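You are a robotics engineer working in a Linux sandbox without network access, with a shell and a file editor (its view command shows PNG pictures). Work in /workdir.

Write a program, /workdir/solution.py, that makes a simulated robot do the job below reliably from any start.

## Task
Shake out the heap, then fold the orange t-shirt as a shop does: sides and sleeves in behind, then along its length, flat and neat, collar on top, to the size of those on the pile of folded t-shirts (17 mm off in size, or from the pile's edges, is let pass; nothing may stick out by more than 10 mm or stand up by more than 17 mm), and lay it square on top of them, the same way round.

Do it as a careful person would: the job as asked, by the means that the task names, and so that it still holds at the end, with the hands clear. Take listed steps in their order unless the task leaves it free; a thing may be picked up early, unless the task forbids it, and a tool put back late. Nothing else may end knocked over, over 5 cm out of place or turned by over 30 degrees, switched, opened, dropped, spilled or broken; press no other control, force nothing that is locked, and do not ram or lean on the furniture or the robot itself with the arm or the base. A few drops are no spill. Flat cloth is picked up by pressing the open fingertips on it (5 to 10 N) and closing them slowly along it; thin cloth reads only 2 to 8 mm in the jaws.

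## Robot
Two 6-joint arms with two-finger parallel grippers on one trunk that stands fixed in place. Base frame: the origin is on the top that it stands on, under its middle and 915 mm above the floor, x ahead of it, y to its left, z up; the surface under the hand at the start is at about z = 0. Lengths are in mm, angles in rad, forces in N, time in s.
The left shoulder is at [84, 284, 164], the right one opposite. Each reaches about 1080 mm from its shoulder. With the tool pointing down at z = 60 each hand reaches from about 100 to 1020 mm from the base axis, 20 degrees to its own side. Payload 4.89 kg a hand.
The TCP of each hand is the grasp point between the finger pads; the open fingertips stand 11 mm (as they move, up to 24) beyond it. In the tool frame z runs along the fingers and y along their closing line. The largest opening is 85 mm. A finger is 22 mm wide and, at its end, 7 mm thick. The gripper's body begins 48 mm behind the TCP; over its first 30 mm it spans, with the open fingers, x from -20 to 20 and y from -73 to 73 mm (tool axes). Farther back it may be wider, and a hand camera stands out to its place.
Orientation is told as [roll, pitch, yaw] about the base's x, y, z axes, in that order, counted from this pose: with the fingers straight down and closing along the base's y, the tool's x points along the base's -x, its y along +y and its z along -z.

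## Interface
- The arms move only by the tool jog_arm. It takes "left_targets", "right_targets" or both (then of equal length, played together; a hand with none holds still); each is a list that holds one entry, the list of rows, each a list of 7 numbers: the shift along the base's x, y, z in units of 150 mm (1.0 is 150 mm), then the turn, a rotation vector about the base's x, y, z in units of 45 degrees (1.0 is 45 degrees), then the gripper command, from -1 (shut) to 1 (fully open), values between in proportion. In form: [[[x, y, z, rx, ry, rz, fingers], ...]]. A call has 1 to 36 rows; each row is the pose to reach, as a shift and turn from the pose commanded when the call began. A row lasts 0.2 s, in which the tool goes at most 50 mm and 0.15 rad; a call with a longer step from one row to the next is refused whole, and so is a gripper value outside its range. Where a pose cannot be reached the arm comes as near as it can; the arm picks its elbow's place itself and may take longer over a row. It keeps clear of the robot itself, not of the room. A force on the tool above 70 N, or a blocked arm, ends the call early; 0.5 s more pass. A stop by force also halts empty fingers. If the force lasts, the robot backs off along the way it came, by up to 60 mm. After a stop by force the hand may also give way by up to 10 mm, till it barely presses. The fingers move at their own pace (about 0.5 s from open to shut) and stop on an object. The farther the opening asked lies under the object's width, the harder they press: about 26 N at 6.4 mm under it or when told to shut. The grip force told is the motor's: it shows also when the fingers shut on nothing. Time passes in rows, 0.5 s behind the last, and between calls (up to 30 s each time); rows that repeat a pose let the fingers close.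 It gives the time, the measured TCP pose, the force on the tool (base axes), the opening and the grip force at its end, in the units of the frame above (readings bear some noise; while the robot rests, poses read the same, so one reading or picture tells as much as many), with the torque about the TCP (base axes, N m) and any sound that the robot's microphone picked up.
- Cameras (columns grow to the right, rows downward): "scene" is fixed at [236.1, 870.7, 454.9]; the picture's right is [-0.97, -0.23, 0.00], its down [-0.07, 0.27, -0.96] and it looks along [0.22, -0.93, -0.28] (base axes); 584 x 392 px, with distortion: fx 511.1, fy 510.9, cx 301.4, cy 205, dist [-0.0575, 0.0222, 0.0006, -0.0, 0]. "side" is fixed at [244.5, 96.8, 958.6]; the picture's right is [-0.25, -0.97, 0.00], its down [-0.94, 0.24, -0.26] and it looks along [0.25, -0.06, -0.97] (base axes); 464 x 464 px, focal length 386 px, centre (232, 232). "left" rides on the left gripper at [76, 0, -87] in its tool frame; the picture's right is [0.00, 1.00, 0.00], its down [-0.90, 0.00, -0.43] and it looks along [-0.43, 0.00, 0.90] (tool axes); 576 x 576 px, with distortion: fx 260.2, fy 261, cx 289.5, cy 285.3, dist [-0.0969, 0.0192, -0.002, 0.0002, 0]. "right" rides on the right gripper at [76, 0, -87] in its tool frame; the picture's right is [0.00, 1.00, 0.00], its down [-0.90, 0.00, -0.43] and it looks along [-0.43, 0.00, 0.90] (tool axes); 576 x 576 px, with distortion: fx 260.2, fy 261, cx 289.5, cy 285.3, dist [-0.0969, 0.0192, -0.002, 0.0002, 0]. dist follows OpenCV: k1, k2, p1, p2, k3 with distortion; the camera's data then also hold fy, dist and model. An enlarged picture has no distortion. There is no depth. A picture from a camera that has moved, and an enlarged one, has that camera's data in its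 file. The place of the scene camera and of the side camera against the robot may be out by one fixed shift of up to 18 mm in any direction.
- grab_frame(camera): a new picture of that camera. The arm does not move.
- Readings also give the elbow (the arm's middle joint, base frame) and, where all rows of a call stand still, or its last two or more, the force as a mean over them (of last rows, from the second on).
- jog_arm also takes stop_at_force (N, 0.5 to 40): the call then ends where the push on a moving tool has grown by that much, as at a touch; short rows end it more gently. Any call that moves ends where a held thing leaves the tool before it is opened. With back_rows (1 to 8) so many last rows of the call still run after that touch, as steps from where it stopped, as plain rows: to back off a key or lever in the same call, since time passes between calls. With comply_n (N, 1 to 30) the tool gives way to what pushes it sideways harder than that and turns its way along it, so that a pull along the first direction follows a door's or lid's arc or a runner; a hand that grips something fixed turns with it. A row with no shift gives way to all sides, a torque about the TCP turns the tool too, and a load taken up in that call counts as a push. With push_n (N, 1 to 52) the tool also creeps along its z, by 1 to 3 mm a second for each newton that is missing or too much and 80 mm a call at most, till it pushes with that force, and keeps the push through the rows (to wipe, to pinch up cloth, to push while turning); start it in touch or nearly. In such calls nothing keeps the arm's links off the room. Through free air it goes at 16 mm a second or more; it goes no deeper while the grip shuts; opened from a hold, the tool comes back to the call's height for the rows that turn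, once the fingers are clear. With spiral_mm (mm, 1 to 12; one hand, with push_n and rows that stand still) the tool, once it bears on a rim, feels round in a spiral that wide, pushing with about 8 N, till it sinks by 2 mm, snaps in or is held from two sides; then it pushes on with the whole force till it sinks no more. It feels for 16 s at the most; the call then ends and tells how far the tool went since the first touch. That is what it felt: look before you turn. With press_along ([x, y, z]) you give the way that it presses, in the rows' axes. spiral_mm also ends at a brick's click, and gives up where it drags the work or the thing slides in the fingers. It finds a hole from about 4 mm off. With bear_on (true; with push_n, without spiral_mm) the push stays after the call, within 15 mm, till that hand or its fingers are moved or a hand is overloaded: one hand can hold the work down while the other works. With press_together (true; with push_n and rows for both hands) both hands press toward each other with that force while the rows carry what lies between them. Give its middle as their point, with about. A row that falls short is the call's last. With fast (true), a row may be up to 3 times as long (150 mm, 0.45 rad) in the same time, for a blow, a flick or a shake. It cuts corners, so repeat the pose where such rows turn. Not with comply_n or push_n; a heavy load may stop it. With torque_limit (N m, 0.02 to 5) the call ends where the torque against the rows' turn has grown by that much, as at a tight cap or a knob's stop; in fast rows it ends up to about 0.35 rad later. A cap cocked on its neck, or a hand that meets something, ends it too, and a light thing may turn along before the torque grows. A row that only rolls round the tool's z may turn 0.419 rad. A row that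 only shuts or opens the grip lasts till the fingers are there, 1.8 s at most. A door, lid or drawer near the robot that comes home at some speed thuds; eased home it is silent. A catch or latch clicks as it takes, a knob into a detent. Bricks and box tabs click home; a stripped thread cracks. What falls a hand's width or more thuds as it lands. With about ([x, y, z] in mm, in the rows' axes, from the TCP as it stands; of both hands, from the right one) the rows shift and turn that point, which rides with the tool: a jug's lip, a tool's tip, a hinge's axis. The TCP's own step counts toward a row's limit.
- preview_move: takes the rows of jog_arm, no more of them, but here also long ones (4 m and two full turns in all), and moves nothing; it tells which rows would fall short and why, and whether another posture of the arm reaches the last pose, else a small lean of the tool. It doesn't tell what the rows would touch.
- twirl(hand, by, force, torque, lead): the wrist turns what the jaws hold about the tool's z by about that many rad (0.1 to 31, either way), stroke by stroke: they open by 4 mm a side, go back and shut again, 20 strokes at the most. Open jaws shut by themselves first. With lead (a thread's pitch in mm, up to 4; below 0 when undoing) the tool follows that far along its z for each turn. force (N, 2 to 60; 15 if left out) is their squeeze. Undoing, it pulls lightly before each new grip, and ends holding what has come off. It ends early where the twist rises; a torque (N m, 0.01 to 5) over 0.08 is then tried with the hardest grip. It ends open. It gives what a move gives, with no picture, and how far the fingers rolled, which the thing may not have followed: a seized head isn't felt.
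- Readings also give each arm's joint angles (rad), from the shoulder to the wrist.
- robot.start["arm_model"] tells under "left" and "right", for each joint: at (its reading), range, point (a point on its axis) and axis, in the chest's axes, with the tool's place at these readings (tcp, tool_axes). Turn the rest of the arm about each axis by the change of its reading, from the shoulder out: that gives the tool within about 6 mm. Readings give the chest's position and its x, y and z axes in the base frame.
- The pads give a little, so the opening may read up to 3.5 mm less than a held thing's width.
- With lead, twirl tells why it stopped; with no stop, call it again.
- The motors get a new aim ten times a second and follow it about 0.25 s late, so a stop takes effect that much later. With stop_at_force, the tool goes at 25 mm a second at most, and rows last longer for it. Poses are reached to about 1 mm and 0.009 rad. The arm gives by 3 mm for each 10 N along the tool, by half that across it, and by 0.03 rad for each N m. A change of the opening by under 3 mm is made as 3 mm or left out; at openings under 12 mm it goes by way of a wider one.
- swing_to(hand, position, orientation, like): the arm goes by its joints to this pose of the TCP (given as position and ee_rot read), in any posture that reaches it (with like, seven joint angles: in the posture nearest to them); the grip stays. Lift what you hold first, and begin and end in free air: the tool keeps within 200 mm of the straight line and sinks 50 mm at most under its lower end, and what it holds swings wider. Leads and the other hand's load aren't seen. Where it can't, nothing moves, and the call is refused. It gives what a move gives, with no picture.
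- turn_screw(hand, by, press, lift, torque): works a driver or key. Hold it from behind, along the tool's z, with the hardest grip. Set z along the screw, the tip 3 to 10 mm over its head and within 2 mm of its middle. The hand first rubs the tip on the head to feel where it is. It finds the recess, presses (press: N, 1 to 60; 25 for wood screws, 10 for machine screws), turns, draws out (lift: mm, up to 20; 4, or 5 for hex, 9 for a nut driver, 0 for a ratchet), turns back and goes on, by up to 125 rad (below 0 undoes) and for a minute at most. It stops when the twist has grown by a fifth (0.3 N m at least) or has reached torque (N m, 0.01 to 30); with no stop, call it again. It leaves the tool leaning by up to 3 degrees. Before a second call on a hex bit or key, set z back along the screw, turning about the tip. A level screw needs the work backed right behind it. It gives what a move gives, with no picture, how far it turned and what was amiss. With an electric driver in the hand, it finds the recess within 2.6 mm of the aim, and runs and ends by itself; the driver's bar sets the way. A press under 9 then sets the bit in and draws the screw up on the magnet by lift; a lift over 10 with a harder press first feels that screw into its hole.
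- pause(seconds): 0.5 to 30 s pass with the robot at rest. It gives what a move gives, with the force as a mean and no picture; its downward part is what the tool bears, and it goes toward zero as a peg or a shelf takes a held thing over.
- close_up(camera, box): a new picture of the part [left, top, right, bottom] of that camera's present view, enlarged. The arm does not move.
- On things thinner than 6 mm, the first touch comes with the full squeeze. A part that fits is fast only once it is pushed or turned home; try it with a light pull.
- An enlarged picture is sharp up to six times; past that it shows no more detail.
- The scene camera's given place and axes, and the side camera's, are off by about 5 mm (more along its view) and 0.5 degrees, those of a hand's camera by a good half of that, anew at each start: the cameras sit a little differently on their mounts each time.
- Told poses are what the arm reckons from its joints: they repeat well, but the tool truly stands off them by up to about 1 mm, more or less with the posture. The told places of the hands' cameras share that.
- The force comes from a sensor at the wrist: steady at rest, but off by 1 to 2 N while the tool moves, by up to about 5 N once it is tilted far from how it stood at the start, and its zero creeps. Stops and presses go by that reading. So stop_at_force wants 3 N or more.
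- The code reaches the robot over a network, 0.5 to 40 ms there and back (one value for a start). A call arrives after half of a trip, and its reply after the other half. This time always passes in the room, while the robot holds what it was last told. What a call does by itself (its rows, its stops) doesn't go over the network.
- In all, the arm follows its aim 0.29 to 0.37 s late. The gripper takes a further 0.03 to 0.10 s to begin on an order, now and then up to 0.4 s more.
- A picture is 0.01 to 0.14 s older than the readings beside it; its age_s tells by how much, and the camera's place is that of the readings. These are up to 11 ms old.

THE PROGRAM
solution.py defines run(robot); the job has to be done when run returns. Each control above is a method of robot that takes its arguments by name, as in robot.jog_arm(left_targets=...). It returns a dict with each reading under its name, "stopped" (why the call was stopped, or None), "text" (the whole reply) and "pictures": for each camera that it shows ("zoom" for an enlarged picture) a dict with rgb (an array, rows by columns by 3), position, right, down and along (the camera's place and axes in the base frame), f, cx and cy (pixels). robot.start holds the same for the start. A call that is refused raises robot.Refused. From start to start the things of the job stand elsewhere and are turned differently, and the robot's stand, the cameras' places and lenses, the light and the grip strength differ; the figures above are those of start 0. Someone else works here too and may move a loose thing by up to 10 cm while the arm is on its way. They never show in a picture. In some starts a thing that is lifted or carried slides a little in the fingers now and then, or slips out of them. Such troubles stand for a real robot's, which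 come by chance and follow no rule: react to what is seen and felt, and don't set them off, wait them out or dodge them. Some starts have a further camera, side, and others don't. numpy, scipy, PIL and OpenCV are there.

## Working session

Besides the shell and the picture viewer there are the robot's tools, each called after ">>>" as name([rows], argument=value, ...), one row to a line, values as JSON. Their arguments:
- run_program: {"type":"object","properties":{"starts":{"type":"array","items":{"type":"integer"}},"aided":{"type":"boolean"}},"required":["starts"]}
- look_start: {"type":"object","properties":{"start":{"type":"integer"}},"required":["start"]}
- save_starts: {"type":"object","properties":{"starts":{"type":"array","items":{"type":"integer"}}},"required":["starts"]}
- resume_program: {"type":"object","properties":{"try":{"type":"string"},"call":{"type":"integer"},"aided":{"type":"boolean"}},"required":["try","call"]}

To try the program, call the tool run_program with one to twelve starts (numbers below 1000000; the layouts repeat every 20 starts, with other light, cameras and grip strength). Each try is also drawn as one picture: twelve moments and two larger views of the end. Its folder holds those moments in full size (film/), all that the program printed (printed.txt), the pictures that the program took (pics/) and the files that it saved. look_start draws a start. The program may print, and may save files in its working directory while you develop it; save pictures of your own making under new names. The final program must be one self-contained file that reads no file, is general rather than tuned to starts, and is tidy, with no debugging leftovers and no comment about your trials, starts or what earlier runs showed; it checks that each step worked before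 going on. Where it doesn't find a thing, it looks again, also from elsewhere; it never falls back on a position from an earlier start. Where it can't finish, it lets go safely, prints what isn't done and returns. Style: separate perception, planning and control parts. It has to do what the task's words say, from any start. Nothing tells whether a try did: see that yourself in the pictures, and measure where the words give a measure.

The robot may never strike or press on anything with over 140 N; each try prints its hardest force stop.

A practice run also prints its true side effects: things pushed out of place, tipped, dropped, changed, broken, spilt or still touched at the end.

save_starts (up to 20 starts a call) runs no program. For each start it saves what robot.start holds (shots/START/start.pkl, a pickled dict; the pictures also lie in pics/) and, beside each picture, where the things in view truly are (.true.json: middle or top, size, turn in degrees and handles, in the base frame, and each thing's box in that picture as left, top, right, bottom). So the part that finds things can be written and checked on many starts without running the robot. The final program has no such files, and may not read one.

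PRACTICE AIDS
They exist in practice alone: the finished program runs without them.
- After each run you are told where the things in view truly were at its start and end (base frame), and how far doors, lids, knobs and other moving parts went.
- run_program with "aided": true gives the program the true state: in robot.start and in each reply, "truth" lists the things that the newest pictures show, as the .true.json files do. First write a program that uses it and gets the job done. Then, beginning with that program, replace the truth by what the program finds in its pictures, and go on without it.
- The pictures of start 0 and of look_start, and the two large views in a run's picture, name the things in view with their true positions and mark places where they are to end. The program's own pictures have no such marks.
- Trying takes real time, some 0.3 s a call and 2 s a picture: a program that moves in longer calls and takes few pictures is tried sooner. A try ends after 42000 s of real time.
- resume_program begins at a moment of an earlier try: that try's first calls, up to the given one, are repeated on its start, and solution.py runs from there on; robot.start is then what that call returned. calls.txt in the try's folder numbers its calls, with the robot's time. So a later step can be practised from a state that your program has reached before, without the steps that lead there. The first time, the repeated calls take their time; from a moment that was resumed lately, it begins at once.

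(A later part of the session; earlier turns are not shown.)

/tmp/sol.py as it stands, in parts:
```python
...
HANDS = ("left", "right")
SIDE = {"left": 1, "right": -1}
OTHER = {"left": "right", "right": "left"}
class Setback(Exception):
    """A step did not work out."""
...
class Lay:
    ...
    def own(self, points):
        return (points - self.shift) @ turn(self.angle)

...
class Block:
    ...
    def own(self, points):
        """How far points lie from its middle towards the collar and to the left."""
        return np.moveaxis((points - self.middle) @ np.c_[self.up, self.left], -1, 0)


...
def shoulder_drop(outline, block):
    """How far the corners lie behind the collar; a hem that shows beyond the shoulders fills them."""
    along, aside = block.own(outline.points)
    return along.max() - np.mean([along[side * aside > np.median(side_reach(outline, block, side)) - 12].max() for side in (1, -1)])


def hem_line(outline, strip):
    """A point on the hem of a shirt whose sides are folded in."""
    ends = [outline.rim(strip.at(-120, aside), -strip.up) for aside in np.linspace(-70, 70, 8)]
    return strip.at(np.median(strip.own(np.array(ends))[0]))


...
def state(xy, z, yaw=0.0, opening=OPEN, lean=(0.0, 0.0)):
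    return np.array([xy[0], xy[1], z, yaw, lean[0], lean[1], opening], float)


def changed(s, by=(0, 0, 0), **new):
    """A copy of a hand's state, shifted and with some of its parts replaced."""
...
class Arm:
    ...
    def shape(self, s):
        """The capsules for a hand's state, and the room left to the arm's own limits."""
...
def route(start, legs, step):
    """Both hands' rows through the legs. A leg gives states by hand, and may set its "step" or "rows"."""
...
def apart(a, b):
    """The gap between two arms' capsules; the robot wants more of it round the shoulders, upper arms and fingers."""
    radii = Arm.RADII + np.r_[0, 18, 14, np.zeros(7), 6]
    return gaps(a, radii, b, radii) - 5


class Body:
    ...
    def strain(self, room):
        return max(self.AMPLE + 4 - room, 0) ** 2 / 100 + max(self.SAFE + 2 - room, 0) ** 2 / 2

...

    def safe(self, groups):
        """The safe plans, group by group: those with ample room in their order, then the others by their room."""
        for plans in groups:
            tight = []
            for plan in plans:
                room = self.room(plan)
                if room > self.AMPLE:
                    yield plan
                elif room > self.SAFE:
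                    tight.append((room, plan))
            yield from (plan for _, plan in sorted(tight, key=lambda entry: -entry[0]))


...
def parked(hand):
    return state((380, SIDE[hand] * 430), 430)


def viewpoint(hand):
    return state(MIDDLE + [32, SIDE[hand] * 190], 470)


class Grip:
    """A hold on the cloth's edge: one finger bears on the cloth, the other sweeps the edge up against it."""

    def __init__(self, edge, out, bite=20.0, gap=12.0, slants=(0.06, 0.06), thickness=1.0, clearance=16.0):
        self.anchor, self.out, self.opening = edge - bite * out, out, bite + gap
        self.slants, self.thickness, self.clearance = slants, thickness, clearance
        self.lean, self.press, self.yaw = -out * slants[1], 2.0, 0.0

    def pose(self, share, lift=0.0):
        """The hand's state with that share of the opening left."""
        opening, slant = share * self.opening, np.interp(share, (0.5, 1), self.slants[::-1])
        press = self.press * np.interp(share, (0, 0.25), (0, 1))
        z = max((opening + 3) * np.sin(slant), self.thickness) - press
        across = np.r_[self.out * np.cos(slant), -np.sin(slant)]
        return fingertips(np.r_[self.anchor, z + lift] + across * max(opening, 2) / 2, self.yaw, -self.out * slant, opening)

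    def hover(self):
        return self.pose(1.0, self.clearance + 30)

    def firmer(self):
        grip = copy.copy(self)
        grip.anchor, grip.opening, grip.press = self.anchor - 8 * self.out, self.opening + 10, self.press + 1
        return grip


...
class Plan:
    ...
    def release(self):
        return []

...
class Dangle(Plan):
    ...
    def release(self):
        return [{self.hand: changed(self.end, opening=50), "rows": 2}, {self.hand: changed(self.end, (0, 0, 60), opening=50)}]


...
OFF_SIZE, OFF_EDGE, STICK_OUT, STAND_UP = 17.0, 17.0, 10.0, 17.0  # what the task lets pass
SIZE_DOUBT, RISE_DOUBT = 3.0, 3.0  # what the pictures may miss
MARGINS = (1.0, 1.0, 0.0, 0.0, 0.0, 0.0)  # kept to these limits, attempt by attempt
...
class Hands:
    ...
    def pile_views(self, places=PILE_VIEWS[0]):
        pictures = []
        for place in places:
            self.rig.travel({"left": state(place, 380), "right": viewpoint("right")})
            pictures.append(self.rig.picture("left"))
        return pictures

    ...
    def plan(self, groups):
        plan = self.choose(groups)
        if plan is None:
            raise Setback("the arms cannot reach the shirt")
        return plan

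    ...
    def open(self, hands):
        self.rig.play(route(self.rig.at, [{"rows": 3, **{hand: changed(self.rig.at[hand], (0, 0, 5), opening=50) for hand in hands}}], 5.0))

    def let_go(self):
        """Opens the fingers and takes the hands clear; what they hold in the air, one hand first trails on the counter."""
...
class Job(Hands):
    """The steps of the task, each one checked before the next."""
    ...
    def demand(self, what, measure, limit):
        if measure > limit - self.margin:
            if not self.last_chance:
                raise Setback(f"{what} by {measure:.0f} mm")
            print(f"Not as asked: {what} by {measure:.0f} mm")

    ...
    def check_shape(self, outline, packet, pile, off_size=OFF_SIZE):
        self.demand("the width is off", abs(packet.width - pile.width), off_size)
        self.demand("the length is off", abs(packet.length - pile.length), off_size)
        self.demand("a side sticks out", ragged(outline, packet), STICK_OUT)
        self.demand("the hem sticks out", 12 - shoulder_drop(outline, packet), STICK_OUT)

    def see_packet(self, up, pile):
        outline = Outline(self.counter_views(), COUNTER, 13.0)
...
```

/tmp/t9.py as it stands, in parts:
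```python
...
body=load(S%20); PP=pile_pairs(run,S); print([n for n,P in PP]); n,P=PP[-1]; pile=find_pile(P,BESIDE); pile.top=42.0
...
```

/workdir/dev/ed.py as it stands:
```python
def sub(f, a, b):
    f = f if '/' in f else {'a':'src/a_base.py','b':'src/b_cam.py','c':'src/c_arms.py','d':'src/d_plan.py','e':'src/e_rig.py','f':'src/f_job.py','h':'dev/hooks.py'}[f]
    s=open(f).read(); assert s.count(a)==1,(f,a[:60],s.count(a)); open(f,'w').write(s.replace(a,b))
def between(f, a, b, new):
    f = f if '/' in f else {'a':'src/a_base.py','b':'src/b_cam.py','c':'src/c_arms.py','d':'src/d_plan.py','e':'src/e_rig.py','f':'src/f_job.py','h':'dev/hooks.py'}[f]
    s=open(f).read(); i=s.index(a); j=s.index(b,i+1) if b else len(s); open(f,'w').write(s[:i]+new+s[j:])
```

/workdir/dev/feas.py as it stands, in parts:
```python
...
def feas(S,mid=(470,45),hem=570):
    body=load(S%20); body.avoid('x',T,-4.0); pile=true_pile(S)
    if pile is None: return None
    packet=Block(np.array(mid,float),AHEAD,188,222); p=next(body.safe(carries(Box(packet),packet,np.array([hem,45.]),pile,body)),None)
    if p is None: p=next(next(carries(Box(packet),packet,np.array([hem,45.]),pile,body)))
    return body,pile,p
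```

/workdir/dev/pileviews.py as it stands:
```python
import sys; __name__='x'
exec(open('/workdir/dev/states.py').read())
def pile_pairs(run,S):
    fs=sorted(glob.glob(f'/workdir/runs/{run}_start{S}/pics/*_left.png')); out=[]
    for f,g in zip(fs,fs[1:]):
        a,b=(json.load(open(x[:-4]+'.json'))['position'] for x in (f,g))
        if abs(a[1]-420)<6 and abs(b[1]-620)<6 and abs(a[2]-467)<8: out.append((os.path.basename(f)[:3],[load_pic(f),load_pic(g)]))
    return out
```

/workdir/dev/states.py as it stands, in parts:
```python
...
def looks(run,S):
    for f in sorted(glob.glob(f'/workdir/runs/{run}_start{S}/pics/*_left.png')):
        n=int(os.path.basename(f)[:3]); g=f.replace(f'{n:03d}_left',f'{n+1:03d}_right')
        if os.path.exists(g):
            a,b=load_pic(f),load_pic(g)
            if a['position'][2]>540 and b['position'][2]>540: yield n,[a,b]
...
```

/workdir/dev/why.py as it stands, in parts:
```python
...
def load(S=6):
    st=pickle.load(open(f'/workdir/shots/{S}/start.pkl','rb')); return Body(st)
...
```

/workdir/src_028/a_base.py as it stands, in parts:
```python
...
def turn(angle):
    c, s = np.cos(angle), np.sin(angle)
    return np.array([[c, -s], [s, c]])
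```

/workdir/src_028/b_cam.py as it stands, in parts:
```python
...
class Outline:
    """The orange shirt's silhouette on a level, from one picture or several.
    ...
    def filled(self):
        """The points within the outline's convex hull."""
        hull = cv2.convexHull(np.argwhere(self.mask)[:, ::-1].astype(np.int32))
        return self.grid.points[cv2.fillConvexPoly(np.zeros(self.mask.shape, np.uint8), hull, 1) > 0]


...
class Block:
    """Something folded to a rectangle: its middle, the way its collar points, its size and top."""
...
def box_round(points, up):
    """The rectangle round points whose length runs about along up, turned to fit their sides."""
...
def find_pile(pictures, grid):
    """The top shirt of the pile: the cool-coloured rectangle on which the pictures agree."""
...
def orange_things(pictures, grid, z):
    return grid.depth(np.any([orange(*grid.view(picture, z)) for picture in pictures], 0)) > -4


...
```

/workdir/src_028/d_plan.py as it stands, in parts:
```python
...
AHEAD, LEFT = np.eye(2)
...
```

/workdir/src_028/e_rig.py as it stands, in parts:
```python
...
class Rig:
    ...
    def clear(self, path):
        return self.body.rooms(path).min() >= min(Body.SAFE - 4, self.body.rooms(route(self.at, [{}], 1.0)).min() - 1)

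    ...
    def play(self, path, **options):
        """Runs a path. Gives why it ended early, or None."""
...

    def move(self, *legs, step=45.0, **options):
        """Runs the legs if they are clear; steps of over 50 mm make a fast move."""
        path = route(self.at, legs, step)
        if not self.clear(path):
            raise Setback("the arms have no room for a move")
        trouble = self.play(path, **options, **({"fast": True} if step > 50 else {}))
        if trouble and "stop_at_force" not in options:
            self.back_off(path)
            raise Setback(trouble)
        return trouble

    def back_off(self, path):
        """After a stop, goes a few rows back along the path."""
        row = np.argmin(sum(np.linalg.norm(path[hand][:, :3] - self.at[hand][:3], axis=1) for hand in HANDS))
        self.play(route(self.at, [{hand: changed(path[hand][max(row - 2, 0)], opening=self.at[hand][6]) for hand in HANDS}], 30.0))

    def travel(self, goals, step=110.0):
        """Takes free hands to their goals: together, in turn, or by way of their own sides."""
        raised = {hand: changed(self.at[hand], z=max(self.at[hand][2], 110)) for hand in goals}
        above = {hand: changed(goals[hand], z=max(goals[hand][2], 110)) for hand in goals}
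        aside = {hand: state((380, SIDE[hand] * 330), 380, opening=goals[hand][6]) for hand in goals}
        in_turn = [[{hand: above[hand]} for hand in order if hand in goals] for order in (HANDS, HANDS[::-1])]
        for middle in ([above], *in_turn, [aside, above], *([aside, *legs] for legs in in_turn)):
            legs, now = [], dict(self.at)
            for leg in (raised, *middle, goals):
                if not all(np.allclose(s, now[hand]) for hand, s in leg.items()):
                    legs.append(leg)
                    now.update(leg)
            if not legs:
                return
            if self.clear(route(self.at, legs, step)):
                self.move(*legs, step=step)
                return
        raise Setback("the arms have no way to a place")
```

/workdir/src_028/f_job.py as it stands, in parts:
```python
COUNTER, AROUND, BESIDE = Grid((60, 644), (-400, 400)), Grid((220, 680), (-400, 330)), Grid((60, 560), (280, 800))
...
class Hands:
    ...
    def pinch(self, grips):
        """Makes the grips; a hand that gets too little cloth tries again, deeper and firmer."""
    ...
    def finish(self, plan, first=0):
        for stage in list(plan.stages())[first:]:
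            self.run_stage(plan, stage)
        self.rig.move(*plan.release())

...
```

```bash
cd /workdir && python3 - <<'E'
exec(open('/workdir/dev/ed.py').read())
sub('b','''def hem_line(outline, strip):''','''def lopsided(outline, block):
    """How much farther one shoulder of a folded shirt reaches than the other, on average."""
    along, aside = block.own(outline.points)
    reaches = [along[abs(aside - line) < 3].max(initial=0) for line in np.linspace(-1, 1, 10) * (block.width / 2 - 15)]
    return abs(np.mean(reaches[:4]) - np.mean(reaches[-4:]))


def hem_line(outline, strip):''')
sub('f','''        self.demand("the hem sticks out", 12 - shoulder_drop(outline, packet), STICK_OUT)
''','''        self.demand("the hem sticks out", 12 - shoulder_drop(outline, packet), STICK_OUT)
        self.demand("a shoulder is pushed back", lopsided(outline, packet), LOPSIDED)
''')
sub('f','''SIZE_DOUBT, RISE_DOUBT''','''LOPSIDED = 12.0  # more than this is a pleat in a shoulder
SIZE_DOUBT, RISE_DOUBT''')
sub('c','''    def safe(self, groups):''','''    def way_out(self, start, hands):
        """Legs that take hands up and out of a tight place in short steps, each the one that leaves most room."""
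        def cost(hand, s):
            parts, room = self.arms[hand].shape(s)
            gap = apart(parts, self.arms[OTHER[hand]].shape(at[OTHER[hand]])[0])
            return self.strain(min(room, gap)) + np.linalg.norm((s - parked(hand))[:3]) / 20

        at, legs = dict(start), []
        for hand in list(hands) * 10:
            at[hand] = min((changed(at[hand], by) for by in itertools.product((-8, 0, 8), (-8, 0, 8), (0, 10))), key=lambda s: cost(hand, s))
            legs.append({hand: at[hand]})
        return legs

    def safe(self, groups):''')
between('e','    def move(self','    def back_off(','''    def move(self, *legs, step=45.0, **options):
        """Runs the legs if they are clear, in short steps if need be; steps of over 50 mm make a fast move."""
        path = route(self.at, legs, step)
        if not self.clear(path):
            step = min(step, 15.0)
            path = route(self.at, [{**leg, "step": min(leg.get("step", step), step)} for leg in legs], step)
            if not self.clear(path):
                raise Setback("the arms have no room for a move")
        trouble = self.play(path, **options, **({"fast": True} if step > 50 else {}))
        if trouble and "stop_at_force" not in options:
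            self.back_off(path)
            raise Setback(trouble)
        return trouble

''')
s=open('src/e_rig.py').read()
s=s[:s.index('    def travel(')]+'''    def travel(self, goals, step=110.0):
        """Takes free hands to their goals; from a tight place they first work their way out."""
        for _ in range(4):
            for legs in ways(self.at, goals):
                if not legs:
                    return
                if self.clear(route(self.at, legs, step)):
                    self.move(*legs, step=step)
                    return
            self.move(*self.body.way_out(self.at, goals))
        raise Setback("the arms have no way to a place")


'''
open('src/e_rig.py','w').write(s)
sub('d','''class Grip:
''','''def ways(start, goals):
    """Choices of legs that take free hands to their goals: together, in turn, or by way of their own sides."""
    raised = {hand: changed(start[hand], z=max(start[hand][2], 110)) for hand in goals}
    above = {hand: changed(goals[hand], z=max(goals[hand][2], 110)) for hand in goals}
    aside = {hand: state((380, SIDE[hand] * 330), 380, opening=goals[hand][6]) for hand in goals}
    in_turn = [[{hand: above[hand]} for hand in order if hand in goals] for order in (HANDS, HANDS[::-1])]
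    for middle in ([above], *in_turn, [aside, above], *([aside, *legs] for legs in in_turn)):
        legs, now = [], dict(start)
        for leg in (raised, *middle, goals):
            if not all(np.allclose(s, now[hand]) for hand, s in leg.items()):
                legs.append(leg)
                now.update(leg)
        yield legs


class Grip:
''')
E
cat src/*.py > /tmp/sol.py; tail -22 src/e_rig.py; cat >> /tmp/t9.py <<'E'
class R:
    class Refused(Exception): pass
    start=pickle.load(open('/workdir/shots/19/start.pkl','rb'))
    def jog_arm(s,**k): print('   jog',len((k.get('left_targets') or k['right_targets'])[0]),k.get('fast')); return dict(s.start,stopped=None,text='')
import time
job=Job(R()); job.rig.body=job.body=body
print('release'); job.rig.at=dict(plan.path[-1]); job.rig.move(*plan.release()); job.pile_views.__func__
job.rig.travel({"left": state((400,420), 380), "right": viewpoint("right")})
for k in (-1,-3,-6,-9,7):
    t=time.time(); print('stuck at',k); job.rig.at=dict(plan.path[k]); job.rig.holds=lambda h: False; job.let_go(); print({h:s[:3].round().tolist() for h,s in job.rig.at.items()},round(time.time()-t,1))
E
python3 /tmp/t9.py | tail -32
```

```text
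            self.back_off(path)
            raise Setback(trouble)
        return trouble

    def back_off(self, path):
        """After a stop, goes a few rows back along the path."""
        row = np.argmin(sum(np.linalg.norm(path[hand][:, :3] - self.at[hand][:3], axis=1) for hand in HANDS))
        self.play(route(self.at, [{hand: changed(path[hand][max(row - 2, 0)], opening=self.at[hand][6]) for hand in HANDS}], 30.0))

    def travel(self, goals, step=110.0):
        """Takes free hands to their goals; from a tight place they first work their way out."""
        for _ in range(4):
            for legs in ways(self.at, goals):
                if not legs:
                    return
                if self.clear(route(self.at, legs, step)):
                    self.move(*legs, step=step)
                    return
            self.move(*self.body.way_out(self.at, goals))
        raise Setback("the arms have no way to a place")


2 [18, 25] [20, 18, 13] [386. 546.  79.] [332. 406.  81.]
3 [17, 25] [23, 18, 13] [386. 546.  84.] [332. 406.  87.]
4 [13, 25] [23, 18, -16] [386. 546.  90.] [332. 406.  92.]
5 [21, 24] [28, 16, -10] [377. 527. 123.] [326. 392. 125.]
6 [37, 25] [35, 16, -12] [359. 536. 148.] [308. 401. 150.]
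7 [39, 26] [35, 16] [341. 544. 173.] [290. 409. 175.]
release
   jog 13 None
   jog 7 True
stuck at -1
   jog 3 None
   jog 20 None
   jog 8 True
{'left': [380.0, 430.0, 430.0], 'right': [380.0, -430.0, 430.0]} 1.4
stuck at -3
   jog 3 None
   jog 9 True
{'left': [380.0, 430.0, 430.0], 'right': [380.0, -430.0, 430.0]} 0.1
stuck at -6
   jog 3 None
   jog 9 True
{'left': [380.0, 430.0, 430.0], 'right': [380.0, -430.0, 430.0]} 0.1
stuck at -9
   jog 3 None
   jog 20 None
   jog 8 True
{'left': [380.0, 430.0, 430.0], 'right': [380.0, -430.0, 430.0]} 1.4
stuck at 7
   jog 3 None
   jog 20 None
   jog 8 True
{'left': [380.0, 430.0, 430.0], 'right': [380.0, -430.0, 430.0]} 1.4
```

```bash
cd /workdir && cat > dev/stuck.py <<'E'
import sys; K=int(sys.argv[1])
exec(open('/workdir/dev/feas.py').read())
rng=np.random.default_rng(K)
class R:
    class Refused(Exception): pass
    def __init__(s,S): s.start=pickle.load(open(f'/workdir/shots/{S}/start.pkl','rb')); s.w=3.0
    def jog_arm(s,**k):
        for h in HANDS:
            if h+'_targets' in k:
                a=np.vstack([np.zeros(7),k[h+'_targets'][0]]); fast=k.get('fast')
                assert len(a)<=37 and np.linalg.norm(np.diff(a[:,:3],axis=0),axis=1).max()*150<=(150 if fast else 50)
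                q=Rotation.from_rotvec(a[:,3:6]*np.pi/4); assert (q[1:]*q[:-1].inv()).magnitude().max()<=(0.45 if fast else 0.15)
        return dict(s.start,stopped=None,text='',left_width=s.w,right_width=s.w)
    def grab_frame(s,camera): return dict(pictures={camera:None})
_tp=true_pile
for S in range(K,20,2):
  for rep in range(2):
    def true_pile(S):
        p=_tp(S); return Block(p.middle+rng.uniform(-6,6,2),turn(rng.uniform(-0.04,0.04))@p.up,189,229,42)
    body,pile,p=feas(S,(470+rng.uniform(-6,10),45+rng.uniform(-10,14)),570-rng.uniform(0,20))
    job=Job(R(S)); job.rig.body=job.body=body; job.rig.at={h:parked(h) for h in HANDS}; out=[]
    ways_out=[0]; wo=body.way_out
    def counted(*a): ways_out[0]+=1; return wo(*a)
    body.way_out=counted
    try:
        job.pinch(p.grips); job.finish(p); job.pile_views(); out.append(f'ok/{ways_out[0]}')
    except Setback as e: out.append(str(e))
    for k in (5,8,12,-1):
        job.rig.at=dict(p.path[k]); job.let_go(); out.append(all(np.allclose(job.rig.at[h],parked(h)) for h in HANDS))
    print(S,'room',round(body.room(p)),*out,ways_out,flush=True)
E
export OMP_NUM_THREADS=1; (timeout 560 python3 dev/stuck.py 0 > /tmp/c0.txt 2>&1 & timeout 560 python3 dev/stuck.py 1 > /tmp/c1.txt 2>&1; wait); cat /tmp/c0.txt /tmp/c1.txt | cut -c1-110
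```

```text
Letting go here: the arms have no way to a place
Letting go here: the arms have no way to a place
Letting go here: the arms have no way to a place
0 room 25 ok/0 True True True True [12]
Letting go here: the arms have no way to a place
Letting go here: the arms have no way to a place
Letting go here: the arms have no way to a place
0 room 27 ok/0 True True True True [12]
Letting go here: the arms have no way to a place
Letting go here: the arms have no way to a place
Letting go here: the arms have no way to a place
2 room 17 ok/1 True True True True [13]
Letting go here: the arms have no way to a place
Letting go here: the arms have no way to a place
Letting go here: the arms have no way to a place
2 room 17 ok/0 True True True True [12]
Letting go here: the arms have no way to a place
Letting go here: the arms have no way to a place
Letting go here: the arms have no way to a place
4 room 17 ok/1 True True True True [13]
Letting go here: the arms have no way to a place
Letting go here: the arms have no way to a place
Letting go here: the arms have no way to a place
4 room 18 ok/0 True True True True [12]
Letting go here: the arms have no way to a place
Letting go here: the arms have no way to a place
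Letting go here: the arms have no way to a place
6 room 14 ok/0 True True True True [12]
Letting go here: the arms have no way to a place
Letting go here: the arms have no way to a place
Letting go here: the arms have no way to a place
6 room 17 ok/0 True True True True [12]
Letting go here: the arms have no way to a place
Letting go here: the arms have no way to a place
Letting go here: the arms have no way to a place
8 room 13 ok/0 True True True True [12]
Letting go here: the arms have no way to a place
Letting go here: the arms have no way to a place
Letting go here: the arms have no way to a place
8 room 13 ok/0 True True True True [12]
Letting go here: the arms have no way to a place
Letting go here: the arms have no way to a place
Letting go here: the arms have no way to a place
10 room 26 ok/0 True True True True [12]
Letting go here: the arms have no way to a place
Letting go here: the arms have no way to a place
Letting go here: the arms have no way to a place
10 room 26 ok/0 True True True True [12]
Letting go here: the arms have no way to a place
Letting go here: the arms have no way to a place
Letting go here: the arms have no way to a place
12 room 25 ok/0 True True True True [12]
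Letting go here: the arms have no way to a place
Letting go here: the arms have no way to a place
Letting go here: the arms have no way to a place
12 room 26 ok/0 True True True True [12]
Letting go here: the arms have no way to a place
Letting go here: the arms have no way to a place
Letting go here: the arms have no way to a place
14 room 18 ok/0 True True True True [12]
Letting go here: the arms have no way to a place
Letting go here: the arms have no way to a place
Letting go here: the arms have no way to a place
14 room 18 ok/0 True True True True [12]
Letting go here: the arms have no way to a place
Letting go here: the arms have no way to a place
Letting go here: the arms have no way to a place
16 room 20 ok/0 True True True True [12]
Letting go here: the arms have no way to a place
Letting go here: the arms have no way to a place
Letting go here: the arms have no way to a place
16 room 25 ok/0 True True True True [12]
Letting go here: the arms have no way to a place
Letting go here: the arms have no way to a place
Letting go here: the arms have no way to a place
18 room 25 ok/0 True True True True [12]
Letting go here: the arms have no way to a place
Letting go here: the arms have no way to a place
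Letting go here: the arms have no way to a place
18 room 18 ok/0 True True True True [12]
Letting go here: the arms have no way to a place
Letting go here: the arms have no way to a place
Letting go here: the arms have no way to a place
1 room 17 ok/0 True True True True [12]
Letting go here: the arms have no way to a place
Letting go here: the arms have no way to a place
Letting go here: the arms have no way to a place
1 room 22 ok/0 True True True True [12]
Letting go here: the arms have no way to a place
Letting go here: the arms have no way to a place
Letting go here: the arms have no way to a place
3 room 25 ok/0 True True True True [12]
Letting go here: the arms have no way to a place
Letting go here: the arms have no way to a place
Letting go here: the arms have no way to a place
3 room 21 ok/0 True True True True [12]
Letting go here: the arms have no way to a place
Letting go here: the arms have no way to a place
Letting go here: the arms have no way to a place
5 room 25 ok/0 True True True True [12]
Letting go here: the arms have no way to a place
Letting go here: the arms have no way to a place
Letting go here: the arms have no way to a place
5 room 26 ok/0 True True True True [12]
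Letting go here: the arms have no way to a place
Letting go here: the arms have no way to a place
Letting go here: the arms have no way to a place
7 room 27 ok/0 True True True True [12]
Letting go here: the arms have no way to a place
Letting go here: the arms have no way to a place
Letting go here: the arms have no way to a place
7 room 26 ok/0 True True True True [12]
Letting go here: the arms have no way to a place
Letting go here: the arms have no way to a place
Letting go here: the arms have no way to a place
9 room 25 ok/0 True True True True [12]
Letting go here: the arms have no way to a place
Letting go here: the arms have no way to a place
Letting go here: the arms have no way to a place
9 room 26 ok/0 True True True True [12]
Letting go here: the arms have no way to a place
Letting go here: the arms have no way to a place
Letting go here: the arms have no way to a place
11 room 21 ok/0 True True True True [12]
Letting go here: the arms have no way to a place
Letting go here: the arms have no way to a place
Letting go here: the arms have no way to a place
11 room 21 ok/0 True True True True [12]
Letting go here: the arms have no way to a place
Letting go here: the arms have no way to a place
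Letting go here: the arms have no way to a place
13 room 21 ok/0 True True True True [12]
Letting go here: the arms have no way to a place
Letting go here: the arms have no way to a place
Letting go here: the arms have no way to a place
13 room 20 ok/0 True True True True [12]
Letting go here: the arms have no way to a place
Letting go here: the arms have no way to a place
Letting go here: the arms have no way to a place
15 room 25 ok/0 True True True True [12]
Letting go here: the arms have no way to a place
Letting go here: the arms have no way to a place
Letting go here: the arms have no way to a place
15 room 26 ok/0 True True True True [12]
Letting go here: the arms have no way to a place
Letting go here: the arms have no way to a place
Letting go here: the arms have no way to a place
17 room 25 ok/0 True True True True [12]
Letting go here: the arms have no way to a place
Letting go here: the arms have no way to a place
Letting go here: the arms have no way to a place
17 room 23 ok/0 True True True True [12]
Letting go here: the arms have no way to a place
Letting go here: the arms have no way to a place
Letting go here: the arms have no way to a place
19 room 17 ok/0 True True True True [12]
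Letting go here: the arms have no way to a place
Letting go here: the arms have no way to a place
Letting go here: the arms have no way to a place
19 room 17 ok/0 True True True True [12]
```

```bash
cd /workdir && cat > /tmp/t13.py <<'E'
exec(open('/workdir/dev/pileviews.py').read())
for run in ('025','026','028'):
  out=[]
  for d in sorted(glob.glob(f'/workdir/runs/{run}_start*')):
    S=int(d.split('start')[1]); pile=None; AL=list(looks(run,S)); t=f'{S}:'
    for n,P in pile_pairs(run,S):
        p=find_pile(P,BESIDE)
        if p is not None:
            pile,oth=p,orange_things(P,BESIDE,p.top+20); pile.top=42.
            LL=[q for k,q in AL if k<int(n)]
            if LL:
                try: o=Outline(LL[-1],COUNTER,13.0); t+=f' ({lopsided(o,box_round(o.filled(),AHEAD)):.0f})'
                except Setback: pass
            continue
        try: o=Outline(P,BESIDE,54,0.0,oth,0.5)
        except Setback: continue
        t+=f' {lopsided(o,box_round(o.filled(),pile.up)):.0f}'
    out.append(t)
  print(' | '.join(out),flush=True)
E
python3 /tmp/t13.py
```

```text
26: (5) (6) (3) 2 | 40: (0) 3 1 | 42: (2) 3 0 1 (2) | 43: (6) 2 1 | 45: (4) 4 2 0 (4) 2 0 | 47: (6) 1 0 | 52: | 54: (4) (1) | 57: (1) (1) 1 0 | 81: (3) 4 5 (3) 1 2 | 88: (2) 2 0 (1) (4) | 99: (3) 1 3
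60: (2) 8 5 | 61: (6) 1 2 (2) 3 2 (10) 1 1 (6) 6 0 | 62: (5) 2 0 | 63: (9) 8 8 | 64: (4) 5 3 | 65: (3) 1 2 0 (5) 6 5 | 66: (8) 16 13 | 67: (10) 5 9 | 68: (0) 0 0 | 69: (0) 2 4 6 (1) 4 2 | 70: (2) 9 7 (4) 4 6 | 71: (0) 4 4
101: (2) 3 3 (2) 5 6 (4) 0 3 | 72: (8) 6 6 | 73: (2) 4 1 | 74: (1) 5 7 | 75: (0) 16 19 | 76: (7) 2 25 (2) 7 6 | 77: (5) 6 7 | 78: (1) 2 1 1 (7) 5 6 | 79: (3) | 80: (4) 5 6 | 82: (14) (6) 7 7 | 83: (2) 3 3
```

```bash
cd /workdir && ls && wc -l src/*.py && cat src/e_rig.py
```

```text
build.sh
dev
pics
runs
shots
solution.py
src
src_010
src_011
src_015
src_016
src_019
src_024
src_025
src_026
src_028
start0
   45 src/a_base.py
  435 src/b_cam.py
  189 src/c_arms.py
  512 src/d_plan.py
  110 src/e_rig.py
  300 src/f_job.py
 1591 total
# ---------------------------------------------------------------- control

class Rig:
    """Moves both hands along checked paths and keeps track of what they were told."""

    def __init__(self, robot):
        self.robot, self.reply, self.body = robot, robot.start, Body(robot.start)
        self.at = {hand: state((0, 0), 0, opening=min(OPEN, robot.start[hand + "_width"])) for hand in HANDS}
        self.adopt_measured()

    def adopt_measured(self):
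        for hand in HANDS:
            turned = Rotation.from_euler("xyz", self.reply[hand + "_ee_rot"])
            fingers = turned.apply([0, 0, -1.0])
            s = changed(self.at[hand], lean=unit(fingers[:2]) * np.arccos(np.clip(-fingers[2], -1, 1)))
            s[:3] = self.reply[hand + "_position"]
            s[3] += (attitude(s).inv() * turned).as_rotvec()[2]
            self.at[hand] = s

    def width(self, hand):
        return self.reply[hand + "_width"]

    def holds(self, hand):
        return self.at[hand][6] < 5 and self.width(hand) > 0.6

    def picture(self, hand):
        return self.robot.grab_frame(camera=hand)["pictures"][hand]

    def close_up(self, hand, point, half):
        """An enlarged picture of what lies round a point."""
        picture = self.picture(hand)
        middle, reach = project(picture, point), half * picture["f"] / np.linalg.norm(point - picture["position"])
        box = np.clip([middle - reach, middle + reach], 0, picture["rgb"].shape[1::-1]).astype(int)
        return self.robot.close_up(camera=hand, box=box.ravel().tolist())["pictures"]["zoom"]

    def clear(self, path):
        return self.body.rooms(path).min() >= min(Body.SAFE - 4, self.body.rooms(route(self.at, [{}], 1.0)).min() - 1)

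    def reaches(self, legs, step):
        """Whether the robot itself finds nothing against the legs, once it is at the first one."""
        path, lead = route(legs[0], legs, step), 5
        for first in range(0, len(path["left"]), 30):
            states = {hand: [*np.linspace(self.at[hand], path[hand][first], lead)[1:], *path[hand][first:first + 31]] for hand in HANDS}
            with contextlib.suppress(self.robot.Refused):
                text = self.robot.preview_move(**self.targets(states))["text"]
                if any(int(row) > lead for rows in re.findall(r"fall short: row ([\d, ]+)", text) for row in re.findall(r"\d+", rows)):
                    return False
        return True

    def play(self, path, **options):
        """Runs a path. Gives why it ended early, or None."""
        moving = [hand for hand in HANDS if not np.allclose(path[hand], self.at[hand])] or HANDS
        done, count = 0, len(path["left"])
        while done < count:
            end = min(done + 36, count)
            while max(abs(path[hand][done:end, 3] - self.at[hand][3]).max() for hand in moving) > 2.6:
                end -= 1
            try:
                self.reply = self.robot.jog_arm(**self.targets({hand: path[hand][done:end] for hand in moving}), **options)
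            except self.robot.Refused as refusal:
                return str(refusal)
            self.at = {hand: path[hand][end - 1].copy() for hand in HANDS}
            trouble = self.reply["stopped"] or ("out of reach" if "out of reach" in self.reply["text"] else None)
            if trouble:
                self.reply = self.robot.pause(seconds=0.5)
                self.adopt_measured()
                return trouble
            done = end
        return None

    def targets(self, states):
        """States, by hand, as the rows that the robot takes."""
        def row(s, origin):
            turned = (attitude(s) * attitude(origin).inv()).as_rotvec()
            return np.r_[(s[:3] - origin[:3]) / 150, turned / (np.pi / 4), np.clip(s[6] / OPEN * 2 - 1, -1, 1)].tolist()

        return {hand + "_targets": [[row(s, self.at[hand]) for s in states[hand]]] for hand in states}

    def move(self, *legs, step=45.0, **options):
        """Runs the legs if they are clear, in short steps if need be; steps of over 50 mm make a fast move."""
        path = route(self.at, legs, step)
        if not self.clear(path):
            step = min(step, 15.0)
            path = route(self.at, [{**leg, "step": min(leg.get("step", step), step)} for leg in legs], step)
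            if not self.clear(path):
                raise Setback("the arms have no room for a move")
        trouble = self.play(path, **options, **({"fast": True} if step > 50 else {}))
        if trouble and "stop_at_force" not in options:
            self.back_off(path)
            raise Setback(trouble)
        return trouble

    def back_off(self, path):
        """After a stop, goes a few rows back along the path."""
        row = np.argmin(sum(np.linalg.norm(path[hand][:, :3] - self.at[hand][:3], axis=1) for hand in HANDS))
        self.play(route(self.at, [{hand: changed(path[hand][max(row - 2, 0)], opening=self.at[hand][6]) for hand in HANDS}], 30.0))

    def travel(self, goals, step=110.0):
        """Takes free hands to their goals; from a tight place they first work their way out."""
        for _ in range(4):
            for legs in ways(self.at, goals):
                if not legs:
                    return
                if self.clear(route(self.at, legs, step)):
                    self.move(*legs, step=step)
                    return
            self.move(*self.body.way_out(self.at, goals))
        raise Setback("the arms have no way to a place")
```

```bash
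cd /workdir && cat src/f_job.py
```

```text
COUNTER, AROUND, BESIDE = Grid((60, 644), (-400, 400)), Grid((220, 680), (-400, 330)), Grid((60, 560), (280, 800))
PILE_VIEWS = (((400, 420), (380, 620)), ((340, 400), (320, 660)), ((470, 380), (440, 600)))
OFF_SIZE, OFF_EDGE, STICK_OUT, STAND_UP = 17.0, 17.0, 10.0, 17.0  # what the task lets pass
LOPSIDED = 12.0  # more than this is a pleat in a shoulder
SIZE_DOUBT, RISE_DOUBT = 3.0, 3.0  # what the pictures may miss
MARGINS = (1.0, 1.0, 0.0, 0.0, 0.0, 0.0)  # kept to these limits, attempt by attempt
TIME = 1200.0  # no new attempt begins after so many seconds


class Hands:
    """Looking, gripping and running plans."""

    def __init__(self, robot):
        self.rig = Rig(robot)
        self.body = self.rig.body

    def counter_views(self, shift=(0, 0, 0)):
        self.rig.travel({hand: changed(viewpoint(hand), shift) for hand in HANDS})
        return [self.rig.picture(hand) for hand in HANDS]

    def pile_views(self, places=PILE_VIEWS[0]):
        pictures = []
        for place in places:
            self.rig.travel({"left": state(place, 380), "right": viewpoint("right")})
            pictures.append(self.rig.picture("left"))
        return pictures

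    def close_views(self, block, z):
        pictures = []
        for shift in ((150, -70), (150, 70), (50, 0)):
            self.rig.travel({"left": state(block.middle + shift, z + 340), "right": parked("right")})
            pictures.append(self.rig.close_up("left", np.r_[block.middle, z], 170))
        return pictures

    def feel_top(self, pile):
        """The pile's height, felt with a fingertip."""
        above = fingertips(np.r_[pile.at(40, 20), pile.top + 30], 0.0, opening=15.0)
        self.rig.travel({"left": above})
        touched = self.rig.move({"left": changed(above, (0, 0, -45))}, step=5.0, stop_at_force=3.0)
        top = self.rig.at["left"][2] - tip_reach(15) + 1 if touched else pile.top + 10
        self.rig.move({"left": above})
        return top

    def choose(self, groups):
        return next((plan for plan in self.body.safe(groups) if self.rig.reaches(plan.legs(), plan.STEP)), None)

    def plan(self, groups):
        plan = self.choose(groups)
        if plan is None:
            raise Setback("the arms cannot reach the shirt")
        return plan

    def touch_down(self, grips):
        """Sets the open fingers on the cloth. Gives how much higher than planned each hand has to stay."""
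        lifts = {hand: 0.0 for hand in grips}
        self.rig.move({hand: grip.pose(1.0, grip.clearance) for hand, grip in grips.items()})
        while grips:
            stop = self.rig.move({hand: grip.pose(1.0) for hand, grip in grips.items()}, step=5.0, stop_at_force=12.0)
            stopped = [hand for hand in grips if stop and hand + " hand" in stop]
            lifts.update({hand: max(self.rig.at[hand][2] - grips[hand].pose(1.0)[2] - 2, 0) for hand in stopped})
            grips = {hand: grip for hand, grip in grips.items() if stopped and hand not in stopped}
        return lifts

    def pinch(self, grips):
        """Makes the grips; a hand that gets too little cloth tries again, deeper and firmer."""
        self.rig.travel({hand: grips[hand].hover() if hand in grips else parked(hand) for hand in HANDS if not self.rig.holds(hand)})
        for _ in range(3):
            lifts = self.touch_down(grips)
            self.rig.move(*({hand: grip.pose(share, lifts[hand]) for hand, grip in grips.items()} for share in (0.75, 0.5, 0.25, 0, 0)))
            grips = {hand: grip.firmer() for hand, grip in grips.items() if self.rig.width(hand) < 1.15}
            if not grips:
                return
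            self.rig.move({"rows": 3, **{hand: changed(self.rig.at[hand], (0, 0, 4), opening=grip.opening) for hand, grip in grips.items()}},
                          {hand: grip.hover() for hand, grip in grips.items()})
        raise Setback("the fingers do not get hold of the cloth")

    def run_stage(self, plan, legs):
        self.rig.move(*legs, step=plan.STEP)
        if not all(map(self.rig.holds, plan.grips)):
            raise Setback("the cloth slipped from the fingers")

    def finish(self, plan, first=0):
        for stage in list(plan.stages())[first:]:
            self.run_stage(plan, stage)
        self.rig.move(*plan.release())

    def perform(self, plan):
        self.pinch(plan.grips)
        self.finish(plan)

    def stretch(self, plan):
        """Performs a stretch, which ends where the cloth comes taut."""
        lifting, drawing = plan.stages()
        self.pinch(plan.grips)
        self.run_stage(plan, lifting)
        self.rig.move(*drawing, step=4.0, stop_at_force=4.0)
        plan.ends = {hand: tip_of(self.rig.at[hand])[:2] for hand in HANDS}
        self.rig.move(*plan.release())

    def pat(self, plan):
        self.rig.travel(plan.ready)
        self.rig.move(plan.above)
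        self.rig.move(plan.down, step=5.0, stop_at_force=8.0)
        self.rig.move(plan.above, plan.ready)

    def open(self, hands):
        self.rig.play(route(self.rig.at, [{"rows": 3, **{hand: changed(self.rig.at[hand], (0, 0, 5), opening=50) for hand in hands}}], 5.0))

    def let_go(self):
        """Opens the fingers and takes the hands clear; what they hold in the air, one hand first trails on the counter."""
        hand = next((hand for hand in HANDS if self.rig.holds(hand) and self.rig.at[hand][2] > 95), None)
        try:
            if hand:
                self.open([OTHER[hand]])
                self.rig.travel({hand: changed(self.rig.at[hand], z=430), OTHER[hand]: changed(self.rig.at[OTHER[hand]], z=430)}, 70.0)
                self.rig.travel({hand: state((330, -SIDE[hand] * 40), 480, opening=0), OTHER[hand]: parked(OTHER[hand])}, 70.0)
                self.rig.travel({hand: state((330, SIDE[hand] * 220), 60, opening=0)}, 70.0)
        except Setback as setback:
            print("Letting go here:", setback)
        self.open([hand for hand in HANDS if self.rig.at[hand][6] < 20])
        with contextlib.suppress(Setback):
            self.rig.travel({hand: parked(hand) for hand in HANDS})


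class Job(Hands):
    """The steps of the task, each one checked before the next."""

    def __init__(self, robot):
        super().__init__(robot)
        self.shakes, self.margin, self.last_chance, self.others = 0, 0.0, False, np.False_

    def demand(self, what, measure, limit):
        if measure > limit - self.margin:
            if not self.last_chance:
                raise Setback(f"{what} by {measure:.0f} mm")
            print(f"Not as asked: {what} by {measure:.0f} mm")

    def find_pile(self):
        for places in PILE_VIEWS:
            pictures = self.pile_views(places)
            pile = find_pile(pictures, BESIDE)
            if pile is not None:
                self.body.avoid("beyond the pile", things_round(pile, pictures, BESIDE), -4.0)
                self.others = orange_things(pictures, BESIDE, pile.top + 20)
                return pile
        raise Setback("the pile was not found")

    def find_shirt(self):
        """The shirt's outline on the counter; from the pile, the shirt is first fetched back."""
        for shift, places in zip(((0, 0, 0), (0, 0, 0), (60, 0, 90), (0, -80, 90), (0, 0, 0)), itertools.cycle(PILE_VIEWS)):
            with contextlib.suppress(Setback):
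                pictures = self.counter_views(shift)
                outline = Outline(pictures, COUNTER)
                if "on the counter" not in self.body.things:
                    self.body.avoid("on the counter", things_on(AROUND, pictures, outline), -20.0)
                return outline
            try:
                self.perform(self.plan(fetches(Outline(self.pile_views(places), BESIDE, 50.0, 0.0, self.others))))
            except Setback:
                self.let_go()
        raise Setback("the shirt was not found")

    def shake_out(self, outline):
        """Dangles the shirt by one tip after another till it lies long, then spreads it between two."""
        plans, self.shakes = dangles(outline, self.shakes % 3), self.shakes + 1
        for enough in (420, 380, 380, 300):
            plan = self.plan(plans)
            self.pinch(plan.grips)
            self.run_stage(plan, next(plan.stages()))
            held, hand = plan.hand, OTHER[plan.hand]
            self.rig.travel({hand: viewpoint(hand)})
            outline = Outline([self.rig.picture(hand)], COUNTER)
            reach = np.linalg.norm(outline.edge - plan.end[:2], axis=1)
            grips = [{hand: tip_grip(outline, tip)} for tip in outline.edge[np.argsort(-reach)[:24:4]]]
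            relay = reach.max() > enough and self.choose(tip_relays(grips[0], {held: Grip(plan.end[:2], SIDE[held] * LEFT, 0.0)}, 20.0))
            if relay:
                self.pinch({hand: relay.grips[hand]})
                return self.finish(relay)
            self.rig.move(*plan.release())
            plans = (map(Dangle, with_yaws(grip)) for grip in grips)
        raise Setback("the shirt does not come apart")

    def spread(self, pile):
        """Brings the shirt to lie flat, face down, with its collar towards the robot."""
        stretched, done = 0, []
        while self.rig.reply["clock"] < TIME + 200:
            outline, plan = self.find_shirt(), None
            if outline.area > 45000:
                lay = read_lay(outline)
                if lies_flat(outline, lay, stretched) and self.choose(side_folds(outline, lay, 1, pile.width / 2)):
                    return outline, lay
                plan = self.choose(flattenings(outline, lay, done)) if len(done) < 10 else None
            done = [] if plan is None else done + [plan]
            try:
                if plan is None:
                    self.shake_out(outline)
                elif isinstance(plan, Stretch):
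                    stretched += 1
                    self.stretch(plan)
                else:
                    self.perform(plan)
            except Setback:
                self.let_go()
        raise Setback("the shirt does not lie flat")

    def fold_sides(self, outline, lay, pile):
        half_width = aim = pile.width / 2 - 5.5
        for side in (1, -1):
            self.perform(self.plan(side_folds(outline, lay, side, aim)))
            outline = Outline(self.counter_views(), COUNTER, 6.0)
            lay = snug(outline, lay)
            reached = [side * lay.own(outline.rim(lay.flat((0, v)), side * lay.across))[0] for v in np.arange(-260, -50, 25)]
            aim = half_width + (half_width - np.median(reached)) / 2
        strip = box_round(outline.points, lay.up)
        self.demand("the width is off", abs(strip.width + 5 - pile.width), OFF_SIZE)
        self.demand("a side sticks out", ragged(outline, strip), STICK_OUT + 5)
        return outline, strip

    def check_shape(self, outline, packet, pile, off_size=OFF_SIZE):
        self.demand("the width is off", abs(packet.width - pile.width), off_size)
        self.demand("the length is off", abs(packet.length - pile.length), off_size)
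        self.demand("a side sticks out", ragged(outline, packet), STICK_OUT)
        self.demand("the hem sticks out", 12 - shoulder_drop(outline, packet), STICK_OUT)
        self.demand("a shoulder is pushed back", lopsided(outline, packet), LOPSIDED)

    def see_packet(self, up, pile):
        outline = Outline(self.counter_views(), COUNTER, 13.0)
        packet = box_round(outline.filled(), up)
        self.check_shape(outline, packet, pile)
        return outline, packet

    def fold_length(self, outline, strip, pile):
        self.perform(self.plan(length_folds(outline, strip, pile.length - 2)))
        return self.see_packet(-strip.up, pile)

    def carry(self, outline, packet, hem, pile):
        """Lays the folded shirt on the pile. If the hem stays behind, it is put back and gripped deeper."""
        for deeper in (0, 8, 16):
            plan = self.plan(carries(outline, packet, hem - packet.up * deeper, pile, self.body))
            self.pinch(plan.grips)
            self.run_stage(plan, next(plan.stages()))
            if not any(cloth_near(self.rig.picture(hand), COUNTER, grip.anchor, grip.out) for hand, grip in plan.grips.items()):
                return self.finish(plan, 1)
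            self.rig.move(*plan.putting_back(), step=plan.STEP)
            outline, packet = self.see_packet(packet.up, pile)
        raise Setback("the fingers do not get hold of all layers")

    def see_laid(self, pile, slack):
        pictures = self.pile_views()
        outline = Outline(pictures, BESIDE, pile.top + 12, 0.0, self.others, 0.5)
        laid = box_round(outline.filled(), pile.up)
        short = max(-overhangs(outline, pile).min(), pile_showing(pictures, BESIDE, laid, pile.top - 10))
        self.check_shape(outline, laid, pile, OFF_SIZE - SIZE_DOUBT + slack)
        self.demand("the shirt sticks out over the pile", overhangs(outline, pile).max(), STICK_OUT + slack)
        self.demand("the shirt is short of the pile's edge", short, OFF_EDGE - SIZE_DOUBT / 2 + slack)
        return laid

    def press_flat(self, laid, pile):
        """Pats down what stands up, and looks again. A tilted pile slides under pats, so it gets few."""
        for least in (5.0, 8.0, 9.5, 11.0, np.inf):
            relief = Relief(self.close_views(laid, pile.top + 15), laid, pile.top)
            bumps = relief.bumps(max(least, 12.0) if relief.tilted else least)
            plans = [self.choose(pats(spot, pile)) for spot in itertools.islice(bumps, 5)]
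            if not any(plans):
                break
            for plan in filter(None, plans):
                self.pat(plan)
        self.demand("the shirt stands up", relief.rise.max(), STAND_UP - RISE_DOUBT)

    def attempt(self, pile):
        outline, strip = self.fold_sides(*self.spread(pile), pile)
        hem = hem_line(outline, strip)
        outline, packet = self.fold_length(outline, strip, pile)
        top, pile = pile.top, self.find_pile()
        pile.top = top
        self.carry(outline, packet, hem, pile)
        self.press_flat(self.see_laid(pile, 3.0), pile)
        self.see_laid(pile, 0.0)

    def do(self):
        pile = self.find_pile()
        pile.top = self.feel_top(pile)
        for count, self.margin in enumerate(MARGINS, 1):
            self.last_chance = count == len(MARGINS) or self.rig.reply["clock"] > TIME
            try:
                return self.attempt(pile)
            except Setback as setback:
                if self.last_chance:
                    raise
                print("Starting over:", setback)
                self.let_go()


def run(robot):
    job = Job(robot)
    try:
        job.do()
    except (Setback, robot.Refused) as reason:
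        print("Not done: the shirt does not lie folded on the pile as asked;", reason)
    job.let_go()
```

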